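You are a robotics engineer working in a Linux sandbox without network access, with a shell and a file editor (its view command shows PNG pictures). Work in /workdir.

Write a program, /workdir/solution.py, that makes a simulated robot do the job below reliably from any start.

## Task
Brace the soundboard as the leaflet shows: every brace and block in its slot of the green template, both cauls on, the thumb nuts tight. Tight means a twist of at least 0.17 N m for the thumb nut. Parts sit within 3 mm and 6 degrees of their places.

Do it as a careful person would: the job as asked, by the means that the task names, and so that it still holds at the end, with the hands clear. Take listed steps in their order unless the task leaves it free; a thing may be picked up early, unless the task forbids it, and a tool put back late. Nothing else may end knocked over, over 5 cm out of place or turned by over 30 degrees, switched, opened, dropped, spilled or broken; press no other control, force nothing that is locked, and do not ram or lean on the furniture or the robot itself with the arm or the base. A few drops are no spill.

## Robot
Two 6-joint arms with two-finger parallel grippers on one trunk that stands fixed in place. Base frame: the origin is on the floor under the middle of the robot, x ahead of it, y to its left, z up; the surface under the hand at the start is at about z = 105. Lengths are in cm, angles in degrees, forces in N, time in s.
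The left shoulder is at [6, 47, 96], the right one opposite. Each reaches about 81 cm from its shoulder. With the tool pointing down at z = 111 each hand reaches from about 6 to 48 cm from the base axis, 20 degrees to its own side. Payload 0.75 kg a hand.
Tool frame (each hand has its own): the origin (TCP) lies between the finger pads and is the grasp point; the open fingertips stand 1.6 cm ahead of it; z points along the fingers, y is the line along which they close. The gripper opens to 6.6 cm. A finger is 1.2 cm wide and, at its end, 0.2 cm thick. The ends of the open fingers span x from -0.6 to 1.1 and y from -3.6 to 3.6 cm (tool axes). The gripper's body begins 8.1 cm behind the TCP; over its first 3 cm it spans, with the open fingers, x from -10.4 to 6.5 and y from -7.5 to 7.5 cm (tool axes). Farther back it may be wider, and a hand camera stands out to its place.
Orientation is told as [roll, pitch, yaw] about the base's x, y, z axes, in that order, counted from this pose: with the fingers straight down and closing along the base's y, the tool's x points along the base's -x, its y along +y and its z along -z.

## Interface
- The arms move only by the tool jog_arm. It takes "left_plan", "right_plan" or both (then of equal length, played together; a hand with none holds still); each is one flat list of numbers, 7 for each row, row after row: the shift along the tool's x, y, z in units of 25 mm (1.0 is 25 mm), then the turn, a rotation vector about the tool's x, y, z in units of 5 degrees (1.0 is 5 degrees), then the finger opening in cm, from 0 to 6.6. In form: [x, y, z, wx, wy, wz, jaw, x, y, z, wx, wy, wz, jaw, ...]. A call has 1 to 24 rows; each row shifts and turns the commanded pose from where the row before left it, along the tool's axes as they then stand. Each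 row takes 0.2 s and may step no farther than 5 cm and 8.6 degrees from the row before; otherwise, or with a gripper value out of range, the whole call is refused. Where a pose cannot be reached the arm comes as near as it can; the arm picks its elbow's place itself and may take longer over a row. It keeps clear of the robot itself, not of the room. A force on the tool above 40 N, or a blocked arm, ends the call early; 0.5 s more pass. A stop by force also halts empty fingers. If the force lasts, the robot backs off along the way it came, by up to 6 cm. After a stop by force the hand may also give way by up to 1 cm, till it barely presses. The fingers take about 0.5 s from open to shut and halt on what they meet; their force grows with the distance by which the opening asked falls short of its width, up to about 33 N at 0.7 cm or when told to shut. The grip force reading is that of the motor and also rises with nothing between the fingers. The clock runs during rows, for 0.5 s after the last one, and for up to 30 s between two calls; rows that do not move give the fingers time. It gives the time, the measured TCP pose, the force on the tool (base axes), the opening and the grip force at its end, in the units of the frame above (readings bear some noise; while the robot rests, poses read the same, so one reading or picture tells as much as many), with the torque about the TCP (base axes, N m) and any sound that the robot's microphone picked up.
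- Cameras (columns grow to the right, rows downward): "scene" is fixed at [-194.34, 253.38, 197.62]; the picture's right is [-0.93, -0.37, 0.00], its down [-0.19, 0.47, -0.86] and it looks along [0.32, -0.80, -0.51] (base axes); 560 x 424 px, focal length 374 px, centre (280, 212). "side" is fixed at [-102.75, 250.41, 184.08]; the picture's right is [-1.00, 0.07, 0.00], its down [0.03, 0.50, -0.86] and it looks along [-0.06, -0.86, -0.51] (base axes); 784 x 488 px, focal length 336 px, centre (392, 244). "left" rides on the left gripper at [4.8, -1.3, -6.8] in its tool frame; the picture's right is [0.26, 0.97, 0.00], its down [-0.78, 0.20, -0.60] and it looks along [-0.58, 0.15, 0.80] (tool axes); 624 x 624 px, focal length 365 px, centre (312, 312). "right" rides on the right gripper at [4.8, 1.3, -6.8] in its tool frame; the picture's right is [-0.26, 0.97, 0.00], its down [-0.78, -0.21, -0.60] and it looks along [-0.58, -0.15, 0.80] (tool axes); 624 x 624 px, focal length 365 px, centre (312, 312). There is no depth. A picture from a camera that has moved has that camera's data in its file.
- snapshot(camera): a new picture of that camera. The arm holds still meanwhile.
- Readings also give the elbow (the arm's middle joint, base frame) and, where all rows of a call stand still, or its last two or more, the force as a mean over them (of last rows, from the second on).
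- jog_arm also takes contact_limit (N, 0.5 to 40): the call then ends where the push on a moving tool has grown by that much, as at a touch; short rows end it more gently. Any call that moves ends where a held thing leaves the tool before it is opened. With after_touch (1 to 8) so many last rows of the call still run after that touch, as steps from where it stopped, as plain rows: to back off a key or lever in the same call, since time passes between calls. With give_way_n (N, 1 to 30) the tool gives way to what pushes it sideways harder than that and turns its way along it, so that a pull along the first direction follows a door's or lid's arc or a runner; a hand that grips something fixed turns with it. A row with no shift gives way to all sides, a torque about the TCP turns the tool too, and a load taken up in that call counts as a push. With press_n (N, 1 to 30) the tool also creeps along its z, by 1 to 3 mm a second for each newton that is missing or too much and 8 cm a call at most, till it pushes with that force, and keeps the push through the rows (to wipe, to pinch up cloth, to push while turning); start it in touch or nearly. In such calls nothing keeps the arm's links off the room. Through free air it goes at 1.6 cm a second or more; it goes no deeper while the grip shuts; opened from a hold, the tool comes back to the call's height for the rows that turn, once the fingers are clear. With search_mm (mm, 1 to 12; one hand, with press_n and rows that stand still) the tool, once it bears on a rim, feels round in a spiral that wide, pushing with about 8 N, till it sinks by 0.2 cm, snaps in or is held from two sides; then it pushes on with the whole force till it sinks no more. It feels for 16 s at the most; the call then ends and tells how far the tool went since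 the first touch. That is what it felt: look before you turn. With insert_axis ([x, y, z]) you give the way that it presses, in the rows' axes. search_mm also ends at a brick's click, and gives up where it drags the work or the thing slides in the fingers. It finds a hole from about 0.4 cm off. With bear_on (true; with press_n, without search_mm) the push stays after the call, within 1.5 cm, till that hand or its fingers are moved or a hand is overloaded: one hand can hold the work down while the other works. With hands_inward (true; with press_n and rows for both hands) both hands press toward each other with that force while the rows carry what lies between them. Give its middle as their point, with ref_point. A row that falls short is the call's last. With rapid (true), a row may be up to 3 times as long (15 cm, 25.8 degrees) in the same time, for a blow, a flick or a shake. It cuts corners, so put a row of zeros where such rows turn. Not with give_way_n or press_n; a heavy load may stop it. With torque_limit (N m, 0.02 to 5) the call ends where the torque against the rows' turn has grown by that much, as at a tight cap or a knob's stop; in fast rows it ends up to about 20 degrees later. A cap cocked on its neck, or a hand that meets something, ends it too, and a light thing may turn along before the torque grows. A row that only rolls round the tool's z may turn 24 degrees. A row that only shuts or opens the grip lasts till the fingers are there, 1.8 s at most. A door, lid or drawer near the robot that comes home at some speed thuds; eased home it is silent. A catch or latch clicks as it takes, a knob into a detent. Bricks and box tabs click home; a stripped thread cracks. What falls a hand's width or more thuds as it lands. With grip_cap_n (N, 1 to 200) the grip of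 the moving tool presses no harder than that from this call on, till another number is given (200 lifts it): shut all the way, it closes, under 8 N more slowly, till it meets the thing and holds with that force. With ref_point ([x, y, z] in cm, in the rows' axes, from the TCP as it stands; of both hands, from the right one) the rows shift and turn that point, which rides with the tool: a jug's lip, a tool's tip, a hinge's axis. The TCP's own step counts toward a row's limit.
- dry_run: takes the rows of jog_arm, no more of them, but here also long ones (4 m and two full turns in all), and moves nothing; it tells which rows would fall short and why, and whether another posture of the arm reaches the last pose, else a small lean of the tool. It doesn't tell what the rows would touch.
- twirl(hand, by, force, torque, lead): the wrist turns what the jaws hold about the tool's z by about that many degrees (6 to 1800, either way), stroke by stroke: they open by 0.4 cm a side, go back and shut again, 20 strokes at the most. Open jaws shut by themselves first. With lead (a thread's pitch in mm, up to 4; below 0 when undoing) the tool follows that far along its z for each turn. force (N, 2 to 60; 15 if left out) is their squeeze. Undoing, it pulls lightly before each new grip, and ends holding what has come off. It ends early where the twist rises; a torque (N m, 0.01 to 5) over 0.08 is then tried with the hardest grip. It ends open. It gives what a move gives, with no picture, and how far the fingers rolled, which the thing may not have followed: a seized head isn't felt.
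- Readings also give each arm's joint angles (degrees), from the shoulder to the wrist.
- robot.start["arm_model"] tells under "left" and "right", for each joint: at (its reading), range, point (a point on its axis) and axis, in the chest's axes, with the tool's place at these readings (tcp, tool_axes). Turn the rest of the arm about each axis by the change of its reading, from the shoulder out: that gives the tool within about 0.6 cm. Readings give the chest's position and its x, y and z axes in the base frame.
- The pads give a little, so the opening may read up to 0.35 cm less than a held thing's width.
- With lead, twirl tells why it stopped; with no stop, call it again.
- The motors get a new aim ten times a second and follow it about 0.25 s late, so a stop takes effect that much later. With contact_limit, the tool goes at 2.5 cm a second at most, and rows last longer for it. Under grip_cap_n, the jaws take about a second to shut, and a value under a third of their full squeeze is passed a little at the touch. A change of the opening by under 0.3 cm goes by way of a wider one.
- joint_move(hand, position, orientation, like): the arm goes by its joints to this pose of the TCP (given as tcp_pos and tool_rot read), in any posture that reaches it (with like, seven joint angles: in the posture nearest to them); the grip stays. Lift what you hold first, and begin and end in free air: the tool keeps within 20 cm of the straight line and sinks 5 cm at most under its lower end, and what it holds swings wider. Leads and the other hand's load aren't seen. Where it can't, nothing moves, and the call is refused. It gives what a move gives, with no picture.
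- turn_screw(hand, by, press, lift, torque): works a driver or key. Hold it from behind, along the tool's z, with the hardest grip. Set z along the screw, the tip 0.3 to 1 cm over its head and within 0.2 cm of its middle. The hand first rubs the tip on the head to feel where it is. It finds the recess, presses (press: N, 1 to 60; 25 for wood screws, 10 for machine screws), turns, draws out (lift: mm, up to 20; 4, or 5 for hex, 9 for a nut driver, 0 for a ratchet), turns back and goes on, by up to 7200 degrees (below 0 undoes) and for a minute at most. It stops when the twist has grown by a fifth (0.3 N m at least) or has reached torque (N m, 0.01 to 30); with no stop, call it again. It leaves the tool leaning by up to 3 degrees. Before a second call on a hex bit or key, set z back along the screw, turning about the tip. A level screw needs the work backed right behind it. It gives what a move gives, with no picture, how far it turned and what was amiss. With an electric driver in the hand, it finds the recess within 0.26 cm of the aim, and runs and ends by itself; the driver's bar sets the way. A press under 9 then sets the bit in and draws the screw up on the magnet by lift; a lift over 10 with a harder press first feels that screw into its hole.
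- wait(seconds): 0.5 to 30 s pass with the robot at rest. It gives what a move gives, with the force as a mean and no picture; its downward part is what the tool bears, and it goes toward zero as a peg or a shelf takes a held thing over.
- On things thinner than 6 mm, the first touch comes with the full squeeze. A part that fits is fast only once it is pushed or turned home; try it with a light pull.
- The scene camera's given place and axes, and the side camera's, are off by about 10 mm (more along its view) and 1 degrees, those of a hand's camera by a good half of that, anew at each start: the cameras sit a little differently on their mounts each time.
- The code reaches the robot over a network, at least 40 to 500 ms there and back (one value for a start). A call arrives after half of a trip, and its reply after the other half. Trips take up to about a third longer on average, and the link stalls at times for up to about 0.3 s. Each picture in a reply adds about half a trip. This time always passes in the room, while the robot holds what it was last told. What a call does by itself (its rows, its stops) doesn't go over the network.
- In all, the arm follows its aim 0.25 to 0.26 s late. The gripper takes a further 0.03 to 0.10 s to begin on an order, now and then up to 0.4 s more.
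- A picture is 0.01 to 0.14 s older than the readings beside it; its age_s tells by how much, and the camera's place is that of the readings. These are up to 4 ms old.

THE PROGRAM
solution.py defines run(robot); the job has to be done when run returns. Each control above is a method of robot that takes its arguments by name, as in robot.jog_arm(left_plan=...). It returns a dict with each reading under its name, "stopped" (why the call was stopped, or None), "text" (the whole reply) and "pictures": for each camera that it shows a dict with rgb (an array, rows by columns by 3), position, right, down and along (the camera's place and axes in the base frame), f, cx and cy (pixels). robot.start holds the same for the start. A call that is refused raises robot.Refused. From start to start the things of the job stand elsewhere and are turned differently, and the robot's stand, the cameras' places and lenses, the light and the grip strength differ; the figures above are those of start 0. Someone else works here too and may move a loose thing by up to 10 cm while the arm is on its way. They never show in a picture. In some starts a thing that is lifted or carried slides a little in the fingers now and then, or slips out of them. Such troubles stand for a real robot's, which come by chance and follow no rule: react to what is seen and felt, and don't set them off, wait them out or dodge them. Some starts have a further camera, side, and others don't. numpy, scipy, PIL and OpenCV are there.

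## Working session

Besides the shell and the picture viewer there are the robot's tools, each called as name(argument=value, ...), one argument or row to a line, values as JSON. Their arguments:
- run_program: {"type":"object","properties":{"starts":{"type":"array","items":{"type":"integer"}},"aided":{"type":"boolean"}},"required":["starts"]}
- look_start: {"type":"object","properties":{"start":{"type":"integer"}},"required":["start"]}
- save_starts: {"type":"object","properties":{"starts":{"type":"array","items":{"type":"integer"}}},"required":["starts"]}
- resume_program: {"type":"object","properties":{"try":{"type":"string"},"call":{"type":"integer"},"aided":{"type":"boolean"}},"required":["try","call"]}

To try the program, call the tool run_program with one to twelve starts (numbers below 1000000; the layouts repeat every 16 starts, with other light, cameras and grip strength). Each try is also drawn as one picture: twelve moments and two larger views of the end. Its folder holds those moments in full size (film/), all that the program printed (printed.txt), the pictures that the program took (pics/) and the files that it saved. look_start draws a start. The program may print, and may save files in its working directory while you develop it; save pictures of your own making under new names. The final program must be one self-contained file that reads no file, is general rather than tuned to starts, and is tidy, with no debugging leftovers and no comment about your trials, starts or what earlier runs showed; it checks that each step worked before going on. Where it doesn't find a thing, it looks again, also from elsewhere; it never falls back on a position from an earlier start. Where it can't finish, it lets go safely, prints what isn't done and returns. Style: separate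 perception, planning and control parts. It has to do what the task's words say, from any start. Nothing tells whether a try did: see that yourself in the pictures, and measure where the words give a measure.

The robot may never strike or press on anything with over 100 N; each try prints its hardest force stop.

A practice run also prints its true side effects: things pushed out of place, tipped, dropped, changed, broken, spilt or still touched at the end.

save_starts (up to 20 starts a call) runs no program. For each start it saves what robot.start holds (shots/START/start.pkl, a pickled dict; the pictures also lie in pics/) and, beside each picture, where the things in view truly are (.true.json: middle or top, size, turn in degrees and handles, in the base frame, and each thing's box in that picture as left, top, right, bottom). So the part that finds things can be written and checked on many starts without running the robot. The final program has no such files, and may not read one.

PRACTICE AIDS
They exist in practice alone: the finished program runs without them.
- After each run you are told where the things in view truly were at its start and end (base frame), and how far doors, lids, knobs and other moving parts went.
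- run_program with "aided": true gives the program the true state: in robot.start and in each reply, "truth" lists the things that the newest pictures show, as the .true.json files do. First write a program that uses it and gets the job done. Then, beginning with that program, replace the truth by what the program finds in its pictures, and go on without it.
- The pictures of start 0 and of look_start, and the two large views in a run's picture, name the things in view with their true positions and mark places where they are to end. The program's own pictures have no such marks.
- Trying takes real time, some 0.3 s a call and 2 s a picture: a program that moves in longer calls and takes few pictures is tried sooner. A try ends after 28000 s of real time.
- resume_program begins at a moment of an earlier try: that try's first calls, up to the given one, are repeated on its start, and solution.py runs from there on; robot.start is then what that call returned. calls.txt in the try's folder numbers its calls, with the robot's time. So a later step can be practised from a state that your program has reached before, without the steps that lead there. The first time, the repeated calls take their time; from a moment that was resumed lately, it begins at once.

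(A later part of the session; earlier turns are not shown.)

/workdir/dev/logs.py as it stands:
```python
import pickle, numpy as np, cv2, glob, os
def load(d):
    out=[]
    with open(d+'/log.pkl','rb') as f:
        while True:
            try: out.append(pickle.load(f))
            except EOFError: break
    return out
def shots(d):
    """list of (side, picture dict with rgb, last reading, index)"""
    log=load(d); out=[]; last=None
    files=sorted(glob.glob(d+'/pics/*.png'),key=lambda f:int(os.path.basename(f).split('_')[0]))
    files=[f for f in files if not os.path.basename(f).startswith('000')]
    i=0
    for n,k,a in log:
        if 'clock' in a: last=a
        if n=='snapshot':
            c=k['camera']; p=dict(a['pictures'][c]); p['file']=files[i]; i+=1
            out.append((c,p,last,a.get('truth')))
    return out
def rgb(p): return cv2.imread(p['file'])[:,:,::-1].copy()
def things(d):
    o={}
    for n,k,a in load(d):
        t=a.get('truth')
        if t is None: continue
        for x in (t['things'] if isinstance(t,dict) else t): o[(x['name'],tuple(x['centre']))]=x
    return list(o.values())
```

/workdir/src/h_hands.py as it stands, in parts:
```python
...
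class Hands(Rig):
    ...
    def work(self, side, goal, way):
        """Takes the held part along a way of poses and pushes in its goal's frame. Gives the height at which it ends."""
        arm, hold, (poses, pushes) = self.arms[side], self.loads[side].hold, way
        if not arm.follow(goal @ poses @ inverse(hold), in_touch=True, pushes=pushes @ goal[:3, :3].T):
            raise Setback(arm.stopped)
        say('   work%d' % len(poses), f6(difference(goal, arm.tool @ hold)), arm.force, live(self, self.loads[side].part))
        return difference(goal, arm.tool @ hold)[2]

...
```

```bash
cd /workdir; for s in 16 18 24; do echo == $s; grep -v "  pic\|  board\|hover" runs/029_start$s/notes.txt | cut -c1-190 | head -60; done
```

```text
== 16
DUMP survey call 41 clock 64.7
   drag -5.60 0.01 0.00 1.44 [0.7 0.2 5. ] ([50.0, 7.0, 83.3], -90.0, 80.0)
   drag -5.39 -0.20 -0.00 1.44 [ 14.  -14.3  -7.8] ([49.8, 7.1, 83.3], -90.0, 80.0)
   drag -5.02 -0.57 -0.00 1.51 [ 15.6 -13.2  -7.2] ([49.5, 7.3, 83.3], -91.0, 80.0)
   drag -4.87 -0.65 -0.00 1.48 [16.6 -9.6 -6.5] ([49.4, 7.4, 83.3], -91.0, 80.0)
   drag -4.56 -0.64 -0.00 1.47 [18.6 -6.  -4.8] ([49.1, 7.4, 83.3], -91.0, 80.0)
   drag -3.57 -0.10 -0.00 1.47 [ 11.2   1.5 -13.4] ([48.0, 7.0, 83.3], -91.0, 80.0)
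   drag -2.44 0.28 -0.00 1.47 [16.  -5.1 -9.3] ([46.9, 6.7, 83.3], -90.0, 80.0)
   drag -1.27 0.17 -0.00 1.47 [17.2 -8.9 -6.7] ([45.8, 6.8, 83.3], -90.0, 80.0)
   drag -0.35 0.09 -0.00 1.47 [17.6 -8.2 -7.5] ([44.9, 6.9, 83.3], -90.0, 80.0)
DUMP drawn call 58 clock 90.0
  votes -2.00
 carry lower cross brace 47.21 34.95 80.80 l(u0 l5) t 94.2
  track ('-0.07 -0.06 -0.03', '0.06 0.00 0.04', '0.96')
  hold [-0.03 -0.00 -0.06 -0.06 0.03 0.05 | 0.95] [-0.05 -0.01 -0.05 -0.10 0.02 0.05 | 0.97]
   work7 -0.14 0.14 0.36 -0.03 0.05 -0.12 [-1.6  1.7  8.5] T 82.7/0
   sway (0.25, 0.3, 0) 0.0
   work23 0.03 -0.07 -0.07 -0.15 0.06 -0.02 [ 5.8 -6.7  7.5] T 82.3/0
  inplace 1 0.06 -0.02 0.02 0.57 0.10 -0.28 rise 0.05 doubt 0.06 a 0.97
  confirm 0.05 TRUE foot 82.3 tilt 0
DUMP p0 call 80 clock 128.4
  votes -1.00
 carry upper cross brace 47.63 38.37 80.80 l(u0 l0) t 137.5
  track ('-0.03 -0.04 0.08', '0.05 0.00 0.04', '0.96')
  hold [0.04 -0.01 -0.05 -0.02 -0.29 0.02 | 0.97] [-0.05 -0.01 -0.07 -0.03 -0.60 -0.02 | 0.97]
   work7 0.05 -0.11 1.43 0.04 -0.15 0.34 [ 1.9 -2.  10.3] T 83.4/2
   sway (0.25, 0.3, 0) 0.0
   work23 -0.07 -0.20 1.21 -0.35 -0.18 0.60 [ 1.  -1.1  4.8] T 83.0/2
   work16 -0.18 -0.04 0.83 0.08 -0.01 0.01 [-2.2  2.3 -2. ] T 82.7/1
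   work16 -0.05 0.12 0.75 0.57 0.13 0.12 [ 2.7 -2.7 -1.3] T 82.6/2
   work16 -0.08 0.03 0.58 0.46 0.22 -0.07 [ 3.2 -2.8  0. ] T 82.3/3
   work16 -0.09 0.02 0.46 0.35 0.11 -0.16 [-5.2  3.9  0.3] T 82.3/2
   work16 -0.09 0.03 0.41 0.57 0.12 -0.16 [ 0.9 -1.6  3.5] T 82.3/2
  hold [0.16 0.00 -0.01 -0.01 -1.51 0.13 | 0.90] [-0.12 -0.00 -0.02 0.14 -2.85 -0.13 | 0.98]
   work7 -0.03 -0.26 1.01 -0.43 -0.23 0.37 [ 3.4 -3.6  5.6] T 83.2/1
   sway (0.35, 0.3, 0.8) 0.4
   work23 0.53 -0.43 1.14 -0.68 -0.38 -0.19 [-3.9  1.8  2.7] T 83.2/1
   work16 0.06 0.00 0.94 0.50 -0.06 -0.30 [ 4.5 -3.7 -1.8] T 82.7/3
   work16 -0.24 0.08 0.82 0.59 0.08 0.30 [ 7.6 -6.4 -0.9] T 82.7/2
   work16 -0.06 -0.16 0.43 0.09 0.05 0.03 [-3.6  2.8 -3. ] T 82.7/0
   work16 -0.03 -0.04 0.35 0.41 0.05 -0.17 [ 7.7 -9.5  1.3] T 82.7/1
   work16 -0.03 -0.09 0.26 0.22 -0.06 -0.17 [ 4.7 -6.4  0.6] T 82.7/0
  hold [0.01 0.00 0.07 -0.03 -0.09 0.07 | 0.95] [-0.11 -0.01 0.09 -0.14 -0.23 0.05 | 0.95]
   work7 0.05 -0.30 1.36 -0.16 -0.21 0.24 [ 0.4 -2.3  2.8] T 83.7/0
   sway (0.25, 0.2, 0.5) -1.0
   work23 0.03 -0.15 1.19 0.05 0.16 -0.11 [ 0.  -0.8  3.2] T 83.3/0
   work16 0.09 -0.09 0.75 -0.05 0.16 -0.20 [ 6.1 -4.6 -1.7] T 82.8/0
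   work16 -0.03 0.04 0.54 0.36 0.16 -0.40 [  9.8 -11.4   0.7] T 82.7/0
   work16 -0.03 0.02 0.54 0.35 0.28 -0.20 [ 4.3 -4.3 -0.7] T 82.7/0
   work16 -0.04 0.01 0.47 0.16 0.25 -0.40 [ 7.7 -8.9  3.6] T 82.7/0
   work16 -0.04 0.04 0.43 0.27 0.15 -0.40 [ 2.3 -2.8  2.8] T 82.7/0
  hold [-0.01 -0.01 -0.10 -0.09 -0.11 -0.03 | 0.91] [-0.06 -0.01 -0.08 -0.05 -0.13 -0.05 | 0.94]
   work7 0.02 -0.41 1.11 -0.67 -0.03 0.02 [ 0.6 -1.2  3.1] T 83.4/0
   sway (0.5, 0.45, 1.2) -1.0
   work23 -0.14 -0.14 1.00 -0.16 0.26 0.05 [-8.2  7.9 -0.7] T 83.3/0
   work16 -0.02 0.03 0.54 0.05 0.06 -0.04 [ 6.4 -6.9 -1.6] T 82.8/0
   work16 -0.05 0.07 0.44 0.25 0.27 -0.14 [-2.1  3.4 -1.9] T 82.7/1
   work16 -0.06 0.09 0.38 0.17 0.03 -0.54 [-2.   1.  -1.5] T 82.7/0
   work16 -0.06 0.05 0.27 0.16 0.15 -0.33 [ 4.2 -5.2  0.5] T 82.7/0
SETBACK the upper cross brace didn't go into its place 278.3
== 18
DUMP survey call 41 clock 79.0
   drag -5.01 -0.03 0.00 1.48 [-1.4 -0.9  4.1] ([50.0, -3.0, 83.3], -90.0, 80.0)
   drag -4.80 0.22 0.00 1.49 [15.1 16.  -6.3] ([49.8, -3.1, 83.3], -90.0, 80.0)
   drag -4.55 0.51 0.00 1.49 [17.  15.9 -5.3] ([49.6, -3.3, 83.3], -89.0, 80.0)
   drag -4.35 0.63 0.00 1.49 [18.2 13.9 -5. ] ([49.4, -3.4, 83.3], -89.0, 80.0)
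   drag -4.15 0.68 0.00 1.49 [16.6  7.9 -6.2] ([49.2, -3.4, 83.3], -89.0, 80.0)
   drag -3.62 0.49 0.00 1.48 [  8.5 -10.7   0.4] ([48.7, -3.3, 83.3], -89.0, 80.0)
   drag -2.82 0.10 0.00 1.46 [15.9 -0.1  0.4] ([47.9, -3.1, 83.3], -90.0, 80.0)
   drag -1.66 -0.19 -0.00 1.47 [18.7  6.1 -2.4] ([46.7, -3.0, 83.3], -91.0, 80.0)
   drag -0.54 -0.24 0.00 1.46 [19.9  8.2 -5.6] ([45.6, -2.9, 83.3], -91.0, 80.0)
DUMP drawn call 59 clock 110.8
  votes 4.00
 carry lower cross brace 56.45 47.68 80.80 l(u0 l10) t 122.1
  track ('-0.05 0.00 0.01', '0.06 0.01 0.05', '0.87')
  hold [-0.07 -0.02 -0.08 0.03 -0.05 0.15 | 0.93] [0.03 -0.01 -0.10 -0.08 0.01 0.16 | 0.93]
   work7 -0.02 -0.17 0.39 0.11 -0.06 -0.05 [ 4.1 -4.9  9.8] T 82.7/0
   sway (0.25, 0.3, 0) 0.4
   work23 0.14 -0.21 0.35 -0.36 -0.03 0.11 [  8.3 -10.6   7.7] T 82.7/0
   sway (0.25, 0.3, 0) 0.0
   work23 0.00 -0.05 -0.05 -0.08 0.11 0.15 [ 6.5 -6.4  3.1] T 82.3/0
  inplace 1 -0.06 0.04 0.03 -0.26 0.02 0.25 rise 0.03 doubt 0.09 a 0.98
  confirm 0.03 TRUE foot 82.3 tilt 0
DUMP p0 call 85 clock 169.8
  votes -1.00
 carry upper cross brace 49.18 32.24 80.80 l(u0 l10)>r(u0 l15) t 180.4
  track ('0.01 -0.07 0.04', '0.06 0.00 0.05', '0.93')
  hold [0.09 -0.03 -0.24 -0.08 -0.27 0.06 | 0.89] [0.12 -0.02 -0.33 -0.17 0.19 0.15 | 0.97]
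   work7 0.09 -0.17 0.09 0.03 -0.36 -0.39 [-2.1  3.4  8.1] T 82.7/0
  track ('0.04 0.06 0.14', '0.03 0.01 0.06', '0.99')
  votes 1.00
 carry upper cross brace 34.55 -2.10 83.50 r(u0 l15) t 212.9
  track ('-0.04 0.01 0.02', '0.07 0.00 0.05', '0.81')
  hold [-0.06 0.01 0.07 0.06 -0.10 -0.03 | 0.86] [-0.11 0.01 0.08 0.21 -0.20 -0.04 | 0.89]
   work7 -0.04 0.00 1.58 0.07 0.34 0.28 [5.4 5.4 9.1] T 83.8/0
   sway (0.25, 0.3, 0) 0.0
   work23 0.32 -0.05 0.76 -0.19 -0.97 0.07 [-3.8 -4.   1.8] T 82.8/1
   work16 -0.02 -0.06 -0.02 -0.51 0.01 -0.07 [-0.3  1.2  5.9] T 82.3/1
  inplace 1 0.06 -0.00 -0.04 -0.62 -0.00 -0.08 rise 0.04 doubt 0.08 a 0.96
  confirm 0.04 TRUE foot 82.3 tilt 0
DUMP p1 call 125 clock 252.9
SETBACK no long tone bar is in reach 252.9
DUMP s1 call 125 clock 252.9
SETBACK no long tone bar is in reach 258.7
DUMP s2 call 127 clock 258.7
SETBACK no long tone bar is in reach 263.6
DUMP s3 call 129 clock 263.6
SETBACK no long tone bar is in reach 268.5
DUMP s4 call 131 clock 268.5
SETBACK no long tone bar is in reach 273.6
DUMP s5 call 133 clock 273.6
SETBACK no long tone bar is in reach 279.3
DUMP s6 call 135 clock 279.3
SETBACK no long tone bar is in reach 284.6
DUMP s7 call 137 clock 284.6
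SETBACK no long tone bar is in reach 290.0
DUMP s8 call 139 clock 290.0
FATAL too many setbacks
DUMP fail call 139 clock 290.0
== 24
DUMP survey call 41 clock 69.3
   drag -5.60 -0.01 0.00 1.47 [-0.7  0.9  6.9] ([50.0, 7.0, 83.3], -90.0, 80.0)
   drag -5.43 -0.23 -0.00 1.47 [ 14.  -14.5  -4.9] ([49.9, 7.1, 83.3], -90.0, 80.0)
   drag -5.07 -0.60 -0.00 1.49 [ 15.1 -12.3  -6. ] ([49.6, 7.3, 83.3], -91.0, 80.0)
   drag -5.01 -0.64 -0.00 1.49 [ 17.6 -10.7  -6.7] ([49.5, 7.3, 83.3], -91.0, 80.0)
   drag -4.69 -0.67 -0.00 1.49 [18.2 -5.6 -5.2] ([49.2, 7.3, 83.3], -91.0, 80.0)
   drag -4.19 -0.52 -0.00 1.49 [17.4 -0.4 -1.5] ([48.7, 7.3, 83.3], -91.0, 80.0)
   drag -3.33 -0.10 -0.00 1.49 [15.1  3.  -0.4] ([47.8, 7.0, 83.3], -90.0, 80.0)
   drag -2.08 0.33 -0.00 1.49 [18.1 -5.6 -6.6] ([46.6, 6.7, 83.3], -90.0, 80.0)
   drag -0.71 0.37 -0.00 1.49 [19.9 -5.8 -3.6] ([45.2, 6.6, 83.3], -90.0, 80.0)
   drag 0.31 0.37 -0.00 1.49 [16.1 -5.  -2.1] ([44.2, 6.6, 83.3], -90.0, 80.0)
DUMP drawn call 59 clock 97.0
  votes 2.00
 carry lower cross brace 53.45 33.44 80.80 l(u0 l5) t 102.2
  track ('-0.00 -0.02 -0.07', '0.06 0.00 0.04', '0.96')
  hold [0.00 -0.01 0.04 -0.02 0.01 0.14 | 0.86] [-0.06 -0.02 0.07 -0.11 -0.47 0.01 | 0.87]
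   work7 0.02 0.10 0.39 0.08 -0.02 0.13 [-1.7  2.3 10.3] T 82.7/0
   sway (0.25, 0.3, 0) 0.4
   work23 -0.06 0.01 -0.04 -0.18 0.20 -0.04 [ 5.2 -6.3  5.9] T 82.3/0
  inplace 1 -0.08 -0.00 0.02 0.79 0.21 0.18 rise 0.07 doubt 0.06 a 0.97
  confirm 0.07 TRUE foot 82.3 tilt 0
DUMP p0 call 78 clock 131.5
  votes 2.00
 carry upper cross brace 66.11 57.83 80.80 l(u0 l15) t 137.0
  track ('-0.09 -0.02 0.01', '0.06 0.00 0.04', '0.97')
  hold [-0.00 -0.00 -0.08 0.55 0.06 0.09 | 0.69] [0.11 0.02 -0.06 0.94 0.79 -0.15 | 0.67]
   work7 -0.07 -0.13 1.48 -0.38 -0.95 -0.04 [-7.2  9.6  8. ] T 83.3/3
   sway (0.25, 0.3, 0) -1.0
   work23 -0.14 -0.08 0.95 -0.14 -0.04 0.06 [-0.5  0.9  2.3] T 82.8/2
   work16 -0.01 0.04 0.63 0.21 -0.85 -0.01 [ 5.5 -6.5  0.1] T 82.5/2
   work16 -0.08 0.13 0.61 0.20 -0.65 0.47 [-4.1  5.2 -0.4] T 82.3/3
   work16 -0.07 0.12 0.53 0.41 -1.15 0.43 [ 7.7 -8.5  6.2] T 82.3/2
   work16 0.17 0.07 0.55 0.27 -1.85 0.56 [-7.3  9.6  0. ] T 82.3/3
  hold [0.00 0.01 0.01 0.50 -0.33 -0.34 | 0.61] [0.07 0.00 -0.03 0.68 -0.55 -0.28 | 0.67]
   work7 -0.27 -0.16 1.21 -0.55 -0.65 0.57 [-6.5 11.6  5.1] T 83.3/2
   sway (0.35, 0.3, 0.8) -1.0
   work23 -0.17 0.15 1.61 0.47 0.03 -0.08 [ 4.1 -6.6  9.7] T 83.4/1
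   sway (0.35, 0.3, 0.8) 0.0
   work23 0.16 -0.08 1.56 0.16 -0.86 -0.18 [ 3.2 -5.8 11.9] T 83.2/2
   sway (0.35, 0.3, 0.8) 0.4
   work23 0.39 -0.04 1.59 0.03 -1.06 0.22 [-3.6  4.   6.6] T 83.2/2
  hold [-0.00 0.06 0.04 0.18 -0.11 0.26 | 0.31] [-0.00 0.01 -0.35 0.06 0.65 -0.05 | 0.71]
   work7 0.18 -0.06 1.25 -0.28 -0.60 0.27 [ 0.  -0.3  6.8] T 83.1/2
   sway (0.25, 0.2, 0.5) -1.0
   work23 -0.02 0.12 1.62 0.42 0.09 0.11 [-6.5  5.7  5.9] T 83.3/1
   sway (0.25, 0.2, 0.5) 0.4
   work23 0.12 -0.03 1.58 -0.26 -1.10 0.17 [-5.   5.7  5.5] T 83.0/3
   sway (0.25, 0.2, 0.5) 0.0
   work23 0.25 -0.05 1.57 -0.08 -1.00 0.04 [ 2.6 -4.7 12.5] T 83.0/3
  hold [-0.00 0.05 0.01 -0.11 -0.01 0.11 | 0.35] [-0.14 0.02 -0.29 -0.04 0.66 -0.22 | 0.68]
   work7 0.26 -0.07 1.33 -0.27 -0.74 0.32 [ 0.3 -1.5  5.2] T 83.0/3
   sway (0.5, 0.45, 1.2) 0.4
   work23 0.15 0.02 1.47 0.24 -1.14 0.53 [ 2.7 -3.7  9.6] T 82.7/3
   sway (0.5, 0.45, 1.2) 0.0
   work23 0.29 -0.19 1.51 -0.03 -1.13 0.50 [ 0.9 -1.3  3.7] T 82.8/3
   sway (0.5, 0.45, 1.2) -1.0
   work23 -0.23 -0.10 1.50 0.54 0.16 0.19 [ 2.6 -3.9  4.8] T 83.1/2
SETBACK the upper cross brace didn't go into its place 258.5
DUMP s1 call 129 clock 258.5
  hold [-0.00 0.01 -0.25 0.03 0.13 -0.08 | 0.70] [0.12 -0.00 -0.29 0.05 -0.26 0.05 | 0.67]
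```

```bash
cd /workdir && grep -v "  pic\|  board\|hover\|  track\|  hold\|inplace\|drag\|votes" runs/029_start22/notes.txt | python -c "
import sys,re
o=''
for l in sys.stdin:
    l=l.rstrip()
    m=re.match(r'\s+work(\d+) (\S+) (\S+) (\S+) .*?(T \S+|False|\[\])$',l)
    if m: o+=' %s:%s(%s)'%({'7':'f','23':'S','16':'c'}[m[1]],m[4],m[5][2:])
    elif 'sway' in l: o+=' ~'+l.split()[-1]
    elif l.startswith('  confirm'): o+=' |'+l[9:].replace('TRUE foot','')
    elif l.startswith('DUMP'): o+=' ['+' '.join(l.split()[1:4:2])+']'
    elif 'stroke' in l or 'proof' in l: pass
    else: o+='\n'+l[:110]
print(o)
"
```

```text
 [survey 42] [drawn 60]
 carry lower cross brace 65.93 34.52 80.80 l(u0 l15)>l(u0 l10) t 99.7 f:0.03(82.7/0)
 carry lower cross brace 42.84 19.18 83.50 l(u0 l10) t 131.1 f:0.34(82.7/1) ~0.4 S:-0.02(82.3/0) | 0.13  82.3 tilt 0 [p0 99]
 carry upper cross brace 53.28 39.79 80.80 l(u0 l5)>r(u4 l25) t 171.2 f:0.07(82.7/0)
 carry upper cross brace 39.84 5.64 83.50 r(u4 l25) t 198.9 f:1.43(83.8/1) ~0.0 S:1.19(83.4/1) c:0.69(82.7/2) c:0.66(82.7/2) c:0.56(82.3/4) c:0.51(82.3/4) f:1.27(83.3/3) ~0.4
SHORT right ['right hand out of reach, approached as far as the arm can: row 1 (row 1: joint 2 at its end (1 i S:1.28(82.9/7) c:1.36(82.7/6) c:1.29(82.8/5) c:0.60(82.7/2) c:0.74(82.7/2) f:0.85(82.7/5) ~0.4 S:0.77(82.7/5) c:0.84(82.7/5) c:0.84(82.7/5) c:0.70(82.7/5) f:0.55(82.7/4) ~0.4 S:0.51(82.7/4) c:0.64(82.7/5) c:0.58(82.7/4) c:0.50(82.7/5)
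SETBACK the upper cross brace didn't go into its place 319.2 [s1 174] f:0.37(82.5/4)
 carry upper cross brace 48.66 -6.03 83.50 r(u4 l30) t 338.7
SETBACK the fingers missed the upper cross brace 348.2 [s2 198]
 carry upper cross brace 49.08 -5.86 83.50 r(u4 l35) t 356.0 f:1.44(83.6/1) ~0.4 S:1.29(83.3/2) c:0.75(82.7/2) c:0.78(82.7/2) c:0.76(82.7/2) c:0.77(82.7/2) f:1.42(83.3/3) ~0.0 S:0.79(82.7/2) c:0.20(82.3/0) c:0.21(82.3/0) c:0.19(82.3/0) c:0.12(82.3/0) f:1.48(83.7/1) ~0.0 S:1.57(83.7/1) ~0.4 S:0.76(83.1/0) c:0.44(82.7/0) c:0.04(82.3/0) | 0.07  82.3 tilt 0 [p1 252]
 carry long tone bar 53.60 51.63 80.65 l(u0 l5) t 465.7 f:0.39(82.7/0) ~-1.0 S:-0.09(82.3/0) | 0.06  82.3 tilt 0 [p2 272]
 carry short tone bar 78.43 45.46 80.65 l(u-2 l30 r-30)>l(u0 l5) t 497.2 f:-0.36(80.0/2)
 carry short tone bar 51.91 48.45 80.65 l(u0 l5) t 518.2 f:0.32(82.7/1) ~-1.0 S:0.14(82.3/2) c:0.17(82.3/2) c:0.08(82.3/2) c:-0.27(82.3/0) | 0.04  82.3 tilt 0 [p3 311]
 carry shoulder bar 48.30 43.84 80.80 l(u0 l5)>r(u-2 l15) t 561.7 f:0.08(82.7/0)
 carry shoulder bar 39.88 2.43 83.50 r(u-2 l15) t 587.3 f:0.33(82.7/0) ~-1.0 S:0.24(82.5/1) ~0.0 S:0.35(82.7/0) ~0.4 S:0.34(82.7/0) f:0.37(82.7/0) ~0.0 S:0.32(82.7/0) ~-1.0 S:0.19(82.5/0) c:0.13(82.4/1) c:0.07(82.4/1) c:0.04(82.3/1) | 0.04  82.3 tilt 0 [p4 363]
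 carry finger brace 62.58 60.21 80.65 l(u0 l25) t 669.0 f:0.34(82.7/1) ~0.4 S:-0.05(82.3/0) | 0.10  82.3 tilt 0 [p5 385]
 carry finger brace 46.89 58.89 80.65 l(u0 l0) t 703.1 f:0.38(82.7/0) ~0.4 S:0.01(82.3/1) c:-0.06(82.3/0) | 0.11  82.3 tilt 0 [p6 406]
 carry short brace 37.38 55.53 80.65 l(u0 l25) t 741.5 f:0.26(82.7/0) ~0.4 S:0.03(82.3/1) c:0.04(82.3/1) | 0.03  82.3 tilt 0 [p7 429]
 carry short brace 52.05 -41.84 80.65 r(u0 l25) t 785.2 f:0.39(82.7/0) ~-1.0 S:0.18(82.5/0) c:-0.04(82.3/1) | 0.01  82.3 tilt 0 [p8 453]
 carry short brace 54.38 -48.54 80.65 r(u0 l40) t 827.1 f:0.37(82.7/1) ~-1.0 S:0.04(82.4/1) c:0.04(82.4/2) | 0.07  82.3 tilt 0 [p9 475]
 carry short brace 69.62 54.89 80.65 l(u0 l30) t 871.7 f:0.47(82.7/1) ~0.0 S:0.35(82.7/1) ~-1.0 S:0.41(82.7/1) ~0.4 S:0.34(82.7/1) f:0.39(82.7/1) ~0.4 S:0.30(82.6/1) ~-1.0 S:0.17(82.5/0) c:0.10(82.4/2) c:0.01(82.3/2) | 0.03  82.3 tilt 0 [p10 515]
 carry neck block 38.50 -38.85 83.00 r(u0 l5) t 954.0 f:0.42(82.7/0) ~-1.0 S:0.12(82.3/4) c:0.13(82.3/4) c:0.10(82.3/4) c:-0.01(82.3/5) | 0.38  82.3 tilt 5 | 0.44  82.3 tilt 5
 carry neck block 50.08 -11.04 85.50 r(u0 l10) t 1005.5 f:0.41(82.7/0) ~-1.0 S:0.09(82.3/3) c:-0.03(82.3/0) | 0.10  82.3 tilt 0 [p11 566]
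 carry tail block 74.25 -47.59 83.25 r(u0 l30 r-22)>l(u0 l15) t 1043.8 f:-0.03(82.7/9)
 carry tail block 41.26 -3.21 85.95 l(u0 l15) t 1076.1 f:0.36(82.7/0) ~-1.0 S:0.30(82.6/1) ~0.4 S:0.35(82.7/0) ~0.0 S:0.33(82.7/0) f:0.36(82.7/0) ~0.0 S:0.05(82.4/0) c:-0.04(82.3/0) | 0.09  82.3 tilt 0 [p12 614]
 carry caul 55.51 -23.90 80.70 r(u-4 l35) t 1139.5 ~0.0 S:1.34(84.4/3) c:-0.09(83.9/0) | 0.15  83.9 tilt 0 [p13 636]
 carry caul 54.48 -18.77 80.70 r(u4 l10) t 1174.7 ~0.0 S:1.86(85.4/1) c:0.55(84.0/1) c:0.03(83.9/0) | 0.15  83.9 tilt 0 [p14 656]
 carry thumb nut 37.83 -28.28 80.70 r(u0 l15) t 1211.4 ~0.4 S:0.68(86.0/0) | 0.07  85.9 tilt 0
 screw 15 left 280 lean 0 t 1240.7
STOP left stopped in row 10 (left hand): the torque grew by the amount asked; the commanded pose is now the me
STOP left stopped in row 10 (left hand): the held thing left the tool; the commanded pose is now the measured 
STOP left stopped in row 11 (left hand): the torque grew by the amount asked; the commanded pose is now the me
STOP left stopped in row 18 (left hand): the held thing left the tool; the commanded pose is now the measured 
STOP left stopped in row 1 (left hand): the force on the tool passed its limit at 42 N (the readings are from 
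SETBACK the fingers missed the thumb nut 1458.2 [s3 793]
 screw 15 left 280 lean 0 t 1466.6
STOP left stopped in row 3 (left hand): the torque grew by the amount asked; the commanded pose is now the mea
STOP left stopped in row 18 (left hand): the held thing left the tool; the commanded pose is now the measured 
STOP left stopped in row 1 (left hand): the force on the tool passed its limit at 40 N (the readings are from 
SETBACK the fingers missed the thumb nut 1508.8 [s4 831]
 screw 15 left 280 lean 0 t 1517.1
STOP left stopped in row 1 (left hand): the force on the tool passed its limit at 41 N (the readings are from 
SETBACK the fingers missed the thumb nut 1531.0 [s5 847]
 screw 15 left 280 lean 0 t 1540.3
STOP left stopped in row 3 (left hand): the force on the tool passed its limit at 44 N (the readings are from 
STOP left stopped in row 3 (left hand): the torque grew by the amount asked; the commanded pose is now the mea [p15 877]
 carry thumb nut 49.88 -32.68 80.70 r(u-0 l5) t 1574.6 ~-1.0 S:1.18(86.4/4) ~0.4 S:1.25(86.4/5) ~0.0 S:1.23(86.4/5) ~0.4 S:1.16(86.5/2) ~0.0 S:1.13(86.5/2) ~-1.0 S:1.11(86.5/1) ~0.0 S:1.12(86.5/2) ~0.4 S:1.14(86.5/2) ~-1.0 S:1.12(86.5/2) ~-1.0 S:1.12(86.5/2) ~0.4 S:1.06(86.4/2) ~0.0 S:1.12(86.5/2)
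SETBACK the thumb nut didn't go into its place 1673.4 [s6 921] f:-0.02(80.0/2)
 carry thumb nut 40.69 -23.22 80.70 r(u-0 l5) t 1691.8 ~0.4 S:0.64(85.9/0) | 0.05  85.9 tilt 0
 screw 17 right 280 lean 0 t 1714.4
STOP right stopped in row 9 (right hand): the torque grew by the amount asked; the commanded pose is now the m
STOP right stopped in row 4 (right hand): the held thing left the tool; the commanded pose is now the measured
STOP right stopped in row 17 (right hand): the held thing left the tool; the commanded pose is now the measure
SETBACK the thumb nut isn't on its stud 1898.2 [s7 1040]
 screw 17 right 280 lean 0 t 1905.5
STOP right stopped in row 3 (right hand): the torque grew by the amount asked; the commanded pose is now the m
STOP right stopped in row 24 (right hand): the torque grew by the amount asked; the commanded pose is now the  [p17 1083]
 carry thumb nut 77.16 -30.67 80.70 r(u-0 l55) t 1964.7 ~-1.0 S:0.72(lse) c:0.58(lse) | 0.06  85.3 tilt 0
 screw 16 left 60 lean 45 t 2000.3
STOP left stopped in row 3 (left hand): the held thing left the tool; the commanded pose is now the measured o
STOP left stopped in row 2 (left hand): the torque grew by the amount asked; the commanded pose is now the mea
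FATAL clock [fail 1336]
```

```bash
cd /workdir && grep "stroke\|proof\| screw\|STOP\|SHORT\|SETBACK" runs/029_start22/notes.txt | cut -c1-150 | awk 'NR<=34 || NR%4==0' | head -70
```

```text
SHORT right ['right hand out of reach, approached as far as the arm can: row 1 (row 1: joint 2 at its end (1 is at the shoulder); short by 1.3 cm and 
SETBACK the upper cross brace didn't go into its place 319.2
SETBACK the fingers missed the upper cross brace 348.2
 screw 15 left 280 lean 0 t 1240.7
  stroke 280.0 True -0.01 0.05 -0.05 0.07 2.34 T 85.8/0 []
  stroke 560.0 True -0.15 0.04 0.00 0.01 2.39 T 85.8/0 []
  stroke 840.0 True -0.07 0.03 -0.17 0.01 2.4 T 85.7/0 []
  stroke 1120.0 True -0.02 0.02 -0.18 0.07 2.32 T 85.6/0 []
  stroke 1400.0 True -0.04 0.03 0.01 0.04 2.37 T 85.5/0 []
  stroke 1680.0 True 0.02 -0.04 -0.05 -0.01 2.4 T 85.4/0 []
  stroke 1960.0 True 0.05 -0.04 0.06 0.05 2.35 T 85.4/0 []
STOP left stopped in row 10 (left hand): the torque grew by the amount asked; the commanded pose is now the measured one
  stroke 2210.0 False 0.07 -0.00 -0.06 -0.27 2.34 T 85.3/0 []
   proof 3.5 [-0.12 -0.1   0.07] [-3.3  5.2 -0.4] 2.5 2.35
   proof 7.0 [-0.09 -0.17  0.04] [-7.1  7.7  0.6] 6.2 2.35
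   proof 10.5 [-0.06 -0.21  0.11] [-7.5  9.3  2. ] 9.4 2.33
   proof 14.0 [0.07 0.16 0.32] [-1.7  1.7  5.6] 11.7 2.32
   proof 17.5 [0.09 0.13 0.36] [-1.5  1.6  5.2] 14.8 2.37
   proof 21.0 [0.02 0.12 0.35] [-4.7  5.6  3.5] 18.3 2.38
   proof 24.5 [-0.14 -0.08  0.3 ] [-7.5 10.9  3.5] 21.8 2.35
   proof 28.0 [-0.02  0.1   0.31] [-6.   8.1  3.4] 25.6 2.36
STOP left stopped in row 10 (left hand): the held thing left the tool; the commanded pose is now the measured one
  stroke 2290.0 False 1.74 0.68 -0.16 -0.05 0.0 T 85.3/0 []
   proof 3.5 [-0.16 -0.13  0.13] [-7.5  8.1  0. ] 2.6 2.38
   proof 7.0 [0.1  0.11 0.12] [-4.7  5.2  2.3] 6.0 2.38
   proof 10.5 [-0.15 -0.1   0.09] [-7.9  9.4  2.1] 9.9 2.37
   proof 14.0 [-0.13 -0.04  0.13] [-6.2  6.4  1.6] 13.2 2.33
   proof 17.5 [-0.11 -0.06  0.12] [-8.3  9.5  2. ] 16.6 2.33
   proof 21.0 [-0.09 -0.02  0.18] [-6.5  6.7  2.2] 20.2 2.33
   proof 24.5 [-0.04 -0.04  0.16] [-5.7  5.7  1.9] 23.8 2.33
   proof 28.0 [0.08 0.03 0.11] [-5.1  4.8  1.3] 27.1 2.32
STOP left stopped in row 11 (left hand): the torque grew by the amount asked; the commanded pose is now the measured one
  stroke 2395.0 False -0.20 0.16 -0.43 -0.1 2.33 T 85.3/0 []
   proof 3.5 [-0.01 -0.16  0.02] [-7.6  8.7  3.5] 3.4 2.36
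   proof 10.5 [-0.13 -0.07  0.13] [-3.8  2.8  5.9] 9.9 2.35
   proof 24.5 [-0.19 -0.13  0.25] [-6.2  6.6  1.7] 23.3 2.4
STOP left stopped in row 1 (left hand): the force on the tool passed its limit at 42 N (the readings are from after the stop); the commanded pose is n
  stroke 15.0 False -0.21 -0.34 -0.18 -0.12 2.34 T 85.3/0 []
   proof 14.0 [-0.11 -0.08  0.27] [-6.3  7.3  4.1] 12.7 2.35
   proof 28.0 [-0.17 -0.1   0.24] [-5.6  7.8  3. ] 27.2 2.36
SETBACK the fingers missed the thumb nut 1508.8
 screw 15 left 280 lean 0 t 1540.3
   proof 3.5 [-0.14 -0.35  0.19] [-2.   6.  14.8] 2.7 2.38
SETBACK the thumb nut didn't go into its place 1673.4
  stroke 840.0 True -0.03 -0.07 -0.11 -0.01 2.37 T 85.7/0 []
  stroke 1960.0 True 0.05 0.01 -0.20 0.01 2.34 T 85.4/0 ([48.6, 6.6, 83.3], -92.0, 80.0)
   proof 7.0 [ 0.08 -0.07  0.15] [ -4.9 -11.2   9.3] 6.4 2.3
   proof 21.0 [-0.23  0.02  0.03] [ 0.9 -3.6  6.6] 21.3 2.23
  stroke 2245.0 False 1.84 -0.64 0.31 0.04 0.0 T 85.3/0 ([48.6, 6.6, 83.3], -92.0, 80.0)
   proof 14.0 [-0.19  0.16  0.29] [-1.6 -2.8  5.5] 12.0 2.35
   proof 28.0 [-0.13  0.02  0.17] [-1.7 -6.1  1.1] 26.8 2.41
 screw 17 right 280 lean 0 t 1905.5
   proof 7.0 [-0.04  0.05  0.1 ] [-3.3 -3.8  4. ] 6.3 2.33
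   proof 21.0 [-0.13  0.12  0.27] [-4.6 -8.   4.9] 19.2 2.39
  stroke 205.0 False -0.53 0.10 -0.23 -0.07 2.32 T 85.3/0 []
   proof 14.0 [0.23 0.01 0.27] [-5.  -7.5  0.4] 12.6 2.3
STOP left stopped in row 3 (left hand): the held thing left the tool; the commanded pose is now the measured one
   proof 7.0 [ 0.2  -0.02  0.09] [ 14.  -13.2   0. ] 7.2 2.34
   proof 21.0 [0.21 0.05 0.03] [10.6 -9.1  0.7] 21.2 2.33
  stroke 120.0 True -0.11 -0.04 -0.67 0.13 2.32 T 85.9/0 ([47.9, 5.6, 83.3], -91.0, 79.8)
  stroke 360.0 True -0.03 -0.03 -0.07 0.08 2.32 T 85.8/0 ([47.9, 5.6, 83.3], -91.0, 80.0)
  stroke 600.0 True -0.10 0.07 -0.39 0.1 2.35 T 85.8/0 ([47.9, 5.6, 83.3], -91.0, 79.8)
  stroke 840.0 True -0.06 -0.04 0.05 0.1 2.33 T 85.7/0 ([47.9, 5.6, 83.3], -91.0, 79.9)
  stroke 1080.0 True -0.10 0.13 -0.01 0.04 2.36 T 85.6/0 ([47.9, 5.6, 83.3], -91.0, 80.0)
  stroke 1320.0 True -0.02 0.08 -0.14 0.09 2.33 T 85.5/0 ([47.9, 5.6, 83.3], -91.0, 80.0)
  stroke 1560.0 True 0.00 0.05 0.12 0.06 2.34 T 85.5/0 ([47.9, 5.6, 83.3], -91.0, 80.0)
```

```bash
cd /workdir && grep -n "stroke\|proof\| screw\|STOP\|SHORT\|SETBACK" runs/029_start22/notes.txt | python -c "
import sys,re
o=''
for l in sys.stdin:
    l=l.split(':',1)[1].rstrip()
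    if 'proof' in l:
        v=re.findall(r'-?\d+\.\d*',l); o+=' %s/%.1f'%(v[3],float(v[0])-float(v[7]))
    elif 'STOP' in l: o+=' STOP'+l.split('row')[1][:3]+l.split('): ')[1][4:10]
    elif 'stroke' in l:
        if 'False' in l: o+=' -> '+' '.join(l.split()[1:8])+'\n'
    else: o+='\n'+l[:60]+'\n'
print(o)
"; cd dev; python - <<'E'
from logs import *
L=load('../runs/029_start22')
for i in list(range(718,748)):
    n,k,a=L[i]
    if 'clock' in a:
        R=np.reshape(k.get('left_plan',[0]*7),(-1,7))
        print(i,n[:3],len(R),'rz %.1f jaw %.1f'%(R[:,5].sum()*5,R[-1,6]),a['clock'],a['left_tcp_pos'],a['left_tool_rot'][2],a['left_wrist_torque'][2],a['left_finger_gap'],a['left_grasp_force'],(a['stopped'] or '')[30:50])
E
```

```text
SHORT right ['right hand out of reach, approached as far as 

SETBACK the upper cross brace didn't go into its place 319.2

SETBACK the fingers missed the upper cross brace 348.2

 screw 15 left 280 lean 0 t 1240.7
 STOP 10torque -> 2210.0 False 0.07 -0.00 -0.06 -0.27 2.34
 0.07/1.0 0.04/0.8 0.11/1.1 0.32/2.3 0.36/2.7 0.35/2.7 0.3/2.7 0.31/2.4 STOP 10held t -> 2290.0 False 1.74 0.68 -0.16 -0.05 0.0
 0.13/0.9 0.12/1.0 0.09/0.6 0.13/0.8 0.12/0.9 0.18/0.8 0.16/0.7 0.11/0.9 STOP 11torque -> 2395.0 False -0.20 0.16 -0.43 -0.1 2.33
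 0.02/0.1 0.01/-0.1 0.13/0.6 0.18/1.1 0.36/2.1 0.24/1.5 0.25/1.2 0.15/1.0 STOP 18held t -> 2540.0 False 0.00 -0.82 -0.15 -0.02 0.0
 STOP 1 force 
SETBACK the fingers missed the thumb nut 1458.2

 screw 15 left 280 lean 0 t 1466.6
 STOP 3 torque -> 15.0 False -0.21 -0.34 -0.18 -0.12 2.34
 0.07/0.1 -0.01/0.1 0.16/0.7 0.27/1.3 0.33/1.9 0.22/1.2 0.25/1.1 0.24/0.8 STOP 18held t -> 160.0 False 0.24 -0.61 -0.32 0.03 0.0
 STOP 1 force 
SETBACK the fingers missed the thumb nut 1508.8

 screw 15 left 280 lean 0 t 1517.1
 STOP 1 force 
SETBACK the fingers missed the thumb nut 1531.0

 screw 15 left 280 lean 0 t 1540.3
 STOP 3 force  STOP 3 torque -> 5.0 False -0.11 -0.10 -0.45 -0.26 2.37
 0.19/0.8 0.29/1.6 0.39/2.2 -> 15.0 False -0.15 -0.09 -0.46 0.39 2.32

SETBACK the thumb nut didn't go into its place 1673.4

 screw 17 right 280 lean 0 t 1714.4
 STOP 9 torque -> 2205.0 False 0.09 -0.00 -0.01 -0.18 2.33
 0.07/0.1 0.15/0.6 0.15/1.1 0.26/1.5 0.17/0.9 0.03/-0.3 0.11/0.0 0.15/0.3 STOP 4 held t -> 2245.0 False 1.84 -0.64 0.31 0.04 0.0
 0.07/0.5 0.15/1.4 0.25/2.0 0.29/2.0 0.24/1.9 0.3/2.1 0.18/1.1 0.17/1.2 STOP 17held t -> 2390.0 False 0.82 0.56 -0.08 -0.01 0.0

SETBACK the thumb nut isn't on its stud 1898.2

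 screw 17 right 280 lean 0 t 1905.5
 STOP 3 torque -> 10.0 False 0.11 0.08 -0.02 -0.09 2.37
 0.03/0.5 0.1/0.7 0.16/1.3 0.27/2.0 0.28/2.1 0.27/1.8 0.2/1.5 0.17/1.1 STOP 24torque -> 205.0 False -0.53 0.10 -0.23 -0.07 2.32
 0.1/0.3 0.06/0.1 0.1/0.8 0.27/1.4 0.37/2.2 -> 220.0 False -0.34 0.04 -0.48 0.37 2.33

 screw 16 left 60 lean 45 t 2000.3
 STOP 3 held t STOP 2 torque -> 0.0 False -0.55 -0.21 -1.68 0.35 2.27
 0.1/0.2 0.09/-0.2 0.11/0.3 0.09/0.0 0.05/0.0 0.03/-0.2 0.05/0.2 0.01/0.1
718 jog 20 rz -280.1 jaw 3.8 1338.9 [36.07, 5.31, 87.75] 86.1 -0.01 3.8 0.1 
719 jog 1 rz 0.0 jaw 0.0 1340.0 [36.11, 5.36, 87.77] 86.3 -0.01 2.4 30.1 
720 jog 24 rz 187.0 jaw 0.0 1346.4 [36.1, 4.8, 87.72] -100.1 0.05 2.4 29.8 
721 jog 12 rz 93.0 jaw 0.0 1349.6 [35.87, 5.13, 87.69] 166.3 -0.01 2.4 30.4 
722 jog 1 rz -0.1 jaw 0.0 1350.4 [35.87, 5.13, 87.69] 166.3 0.0 2.4 29.8 
723 jog 1 rz 0.0 jaw 3.8 1351.5 [35.87, 5.12, 87.7] 166.3 -0.03 3.76 0.0 
724 jog 20 rz -279.9 jaw 3.8 1356.2 [36.27, 5.31, 87.78] 86.0 -0.01 3.76 0.1 
725 jog 1 rz -0.3 jaw 3.8 1357.1 [36.16, 5.32, 87.78] 86.4 -0.03 3.76 0.1 
726 jog 1 rz 0.0 jaw 0.0 1358.2 [36.13, 5.31, 87.79] 86.5 -0.03 2.35 29.6 
727 jog 24 rz 187.0 jaw 0.0 1364.5 [36.08, 4.86, 87.71] -99.8 0.03 2.35 30.5 
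728 jog 12 rz 93.0 jaw 0.0 1367.6 [35.9, 5.12, 87.72] 167.0 0.05 2.35 29.9 
729 jog 1 rz -0.8 jaw 0.0 1368.6 [35.88, 5.13, 87.73] 167.0 0.02 2.35 30.1 
730 jog 1 rz 0.0 jaw 3.8 1369.6 [35.91, 5.05, 87.93] 167.0 0.0 3.86 0.2 
731 jog 20 rz -279.3 jaw 3.8 1374.4 [36.05, 5.3, 87.72] 86.2 0.01 3.86 0.0 
732 jog 1 rz -0.3 jaw 3.8 1375.2 [36.22, 5.53, 87.31] 86.6 0.04 3.86 0.1 
733 jog 1 rz 0.9 jaw 3.8 1376.1 [36.28, 5.29, 87.53] 86.2 0.01 3.86 0.2 
734 jog 1 rz 0.0 jaw 0.0 1377.2 [36.14, 5.21, 87.54] 85.7 0.03 2.34 30.0 
735 jog 24 rz 186.7 jaw 0.0 1385.5 [36.08, 4.94, 87.52] -100.6 0.04 2.34 30.3 
736 jog 12 rz 93.0 jaw 0.0 1388.1 [35.92, 5.0, 87.53] -163.2 -0.27 2.34 29.6  the torque grew by 
737 jog 1 rz -0.4 jaw 0.0 1389.0 [35.91, 4.99, 87.54] -162.3 -0.23 2.34 30.0 
738 jog 1 rz 0.0 jaw 3.8 1390.0 [35.89, 4.95, 87.57] -160.9 0.0 3.85 0.0 
739 jog 18 rz -249.5 jaw 3.8 1394.4 [36.22, 5.06, 88.44] 88.1 -0.04 3.85 0.0 
740 joi 1 rz 0.0 jaw 0.0 1395.2 [36.0, 4.85, 88.45] 88.6 0.01 3.85 0.1 
741 jog 1 rz 1.7 jaw 3.8 1396.1 [36.11, 5.74, 87.13] 86.6 -0.03 3.85 0.3 
742 jog 1 rz 0.7 jaw 3.8 1397.0 [36.1, 5.66, 87.21] 86.3 0.03 3.85 0.1 
743 jog 1 rz 0.0 jaw 0.0 1398.0 [36.15, 5.67, 87.27] 86.2 0.01 2.38 30.2 
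744 jog 1 rz 3.2 jaw 0.0 1399.0 [36.19, 5.69, 87.27] 83.8 0.07 2.35 30.7 
745 jog 1 rz 3.5 jaw 0.0 1399.9 [36.23, 5.69, 87.28] 80.1 0.04 2.35 29.7 
746 jog 1 rz 3.5 jaw 0.0 1400.9 [36.26, 5.65, 87.27] 76.9 0.11 2.33 30.2 
747 jog 1 rz 3.5 jaw 0.0 1401.8 [36.3, 5.65, 87.27] 74.6 0.32 2.32 30.0 
```

```bash
cd /workdir/dev; python - <<'E'
from logs import *
L=load('../runs/029_start22')
def row(i,side,xy):
    n,k,a=L[i]
    if 'clock' in a:
        R=np.reshape(k.get(side+'_plan',[0]*7),(-1,7))
        t=[x for x in a.get('truth') or [] if 'nut' in x['name'] and np.hypot(x['centre'][0]-xy[0],x['centre'][1]-xy[1])<2.5]
        print(i,'%d rz%.0f j%.0f'%(len(R),R[:,5].sum()*5,R[-1,6]),'hand',a[side+'_tool_rot'][2],'nut',t and t[0]['yaw'],'T',a[side+'_wrist_torque'][2],a[side+'_finger_gap'],a[side+'_tcp_pos'],(a['stopped'] or '')[33:42])
for i in list(range(735,739))+list(range(743,790)): row(i,'left',(36,5))
print([x for x in L[750][2]['truth'] if 'nut' in x['name']][0])
E
```

```text
735 24 rz187 j0 hand -100.6 nut -117.0 T 0.04 2.34 [36.08, 4.94, 87.52] 
736 12 rz93 j0 hand -163.2 nut 180.0 T -0.27 2.34 [35.92, 5.0, 87.53] e torque 
737 1 rz-0 j0 hand -162.3 nut -180.0 T -0.23 2.34 [35.91, 4.99, 87.54] 
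738 1 rz0 j4 hand -160.9 nut -180.0 T 0.0 3.85 [35.89, 4.95, 87.57] 
743 1 rz0 j0 hand 86.2 nut -180.0 T 0.01 2.38 [36.15, 5.67, 87.27] 
744 1 rz3 j0 hand 83.8 nut -180.0 T 0.07 2.35 [36.19, 5.69, 87.27] 
745 1 rz4 j0 hand 80.1 nut -180.0 T 0.04 2.35 [36.23, 5.69, 87.28] 
746 1 rz4 j0 hand 76.9 nut -180.0 T 0.11 2.33 [36.26, 5.65, 87.27] 
747 1 rz4 j0 hand 74.6 nut -180.0 T 0.32 2.32 [36.3, 5.65, 87.27] 
748 1 rz4 j0 hand 71.5 nut 179.0 T 0.36 2.37 [36.34, 5.67, 87.26] 
749 1 rz4 j0 hand 68.0 nut 177.0 T 0.35 2.38 [36.35, 5.7, 87.26] 
750 1 rz4 j0 hand 64.5 nut 176.0 T 0.3 2.35 [36.43, 5.72, 87.26] 
751 1 rz4 j0 hand 60.7 nut 176.0 T 0.31 2.36 [36.52, 5.78, 87.25] 
752 24 rz183 j0 hand 4.7 nut 176.0 T -0.05 0.0 [38.19, 5.79, 87.39] e held th
753 1 rz-0 j0 hand 5.2 nut 176.0 T 0.0 0.0 [38.2, 5.89, 87.46] 
754 1 rz0 j4 hand 5.2 nut 176.0 T -0.02 3.77 [38.22, 5.86, 87.5] 
755 7 rz-82 j4 hand 86.4 nut 176.0 T -0.02 3.77 [36.2, 5.2, 88.21] 
756 1 rz0 j0 hand 86.8 nut 176.0 T -0.01 3.77 [36.11, 5.15, 88.22] 
757 1 rz0 j4 hand 86.2 nut 176.0 T 0.0 3.82 [36.01, 5.37, 87.09] 
758 1 rz0 j4 hand 85.9 nut 176.0 T -0.02 3.8 [36.08, 5.48, 87.12] 
759 1 rz0 j0 hand 86.0 nut 176.0 T -0.02 2.38 [35.94, 5.49, 87.15] 
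760 1 rz3 j0 hand 83.8 nut 176.0 T 0.13 2.38 [35.96, 5.51, 87.16] 
761 1 rz4 j0 hand 80.3 nut 176.0 T 0.12 2.38 [35.97, 5.49, 87.15] 
762 1 rz4 j0 hand 76.4 nut 176.0 T 0.09 2.37 [35.99, 5.45, 87.14] 
763 1 rz4 j0 hand 73.1 nut 174.0 T 0.13 2.33 [35.99, 5.44, 87.12] 
764 1 rz4 j0 hand 69.7 nut 172.0 T 0.12 2.33 [36.01, 5.44, 87.12] 
765 1 rz4 j0 hand 66.1 nut 168.0 T 0.18 2.33 [36.02, 5.44, 87.12] 
766 1 rz4 j0 hand 62.5 nut 165.0 T 0.16 2.33 [36.04, 5.44, 87.12] 
767 1 rz4 j0 hand 59.2 nut 162.0 T 0.11 2.32 [36.05, 5.45, 87.12] 
768 24 rz183 j0 hand -17.8 nut 89.0 T -0.1 2.33 [36.27, 5.14, 87.12] e torque 
769 1 rz-0 j0 hand -17.4 nut 89.0 T -0.07 2.33 [36.27, 5.14, 87.13] 
770 1 rz0 j4 hand -17.2 nut 89.0 T -0.03 3.83 [36.39, 5.11, 87.06] 
772 8 rz-104 j4 hand 87.3 nut 89.0 T 0.05 3.83 [36.39, 5.45, 88.1] 
773 1 rz0 j0 hand 87.3 nut 89.0 T 0.02 3.83 [36.32, 5.54, 88.05] 
774 1 rz2 j4 hand 86.2 nut 89.0 T 0.01 3.87 [36.06, 5.74, 87.09] 
775 1 rz-0 j4 hand 86.2 nut 89.0 T -0.02 3.86 [35.9, 5.71, 87.19] 
776 1 rz0 j0 hand 86.2 nut 89.0 T -0.01 2.4 [35.91, 5.67, 87.24] 
777 1 rz3 j0 hand 82.9 nut 89.0 T 0.02 2.36 [35.96, 5.63, 87.24] 
778 1 rz4 j0 hand 79.2 nut 89.0 T 0.01 2.33 [35.96, 5.55, 87.24] 
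779 1 rz4 j0 hand 76.4 nut 89.0 T 0.13 2.35 [35.97, 5.5, 87.24] 
780 1 rz4 j0 hand 73.4 nut 89.0 T 0.18 2.35 [36.0, 5.48, 87.2] 
781 1 rz4 j0 hand 70.9 nut 89.0 T 0.36 2.35 [36.01, 5.52, 87.21] 
782 1 rz4 j0 hand 66.8 nut 89.0 T 0.24 2.37 [36.01, 5.45, 87.2] 
783 1 rz4 j0 hand 63.0 nut 89.0 T 0.25 2.4 [36.04, 5.5, 87.2] 
784 1 rz4 j0 hand 59.3 nut 89.0 T 0.15 2.4 [36.04, 5.45, 87.18] 
785 24 rz183 j0 hand -61.2 nut 88.0 T -0.02 0.0 [36.18, 4.17, 87.41] e held th
786 1 rz0 j0 hand -60.9 nut 88.0 T -0.02 0.0 [36.2, 4.19, 87.49] 
787 1 rz0 j4 hand -60.9 nut 88.0 T -0.03 3.8 [36.23, 4.17, 87.53] 
788 11 rz-147 j4 hand 85.9 nut 88.0 T -0.46 3.89 [37.96, 7.64, 87.85] 
789 1 rz0 j0 hand 85.9 nut 88.0 T 0.04 3.79 [37.94, 7.68, 87.85] 
{'name': 'walnut caul', 'centre': [49.9, -7.4, 84.6], 'size': [31.0, 2.2, 1.4], 'yaw': 0.0, 'tilt': 0, 'foot_top_z': [83.9, 85.3]}
```

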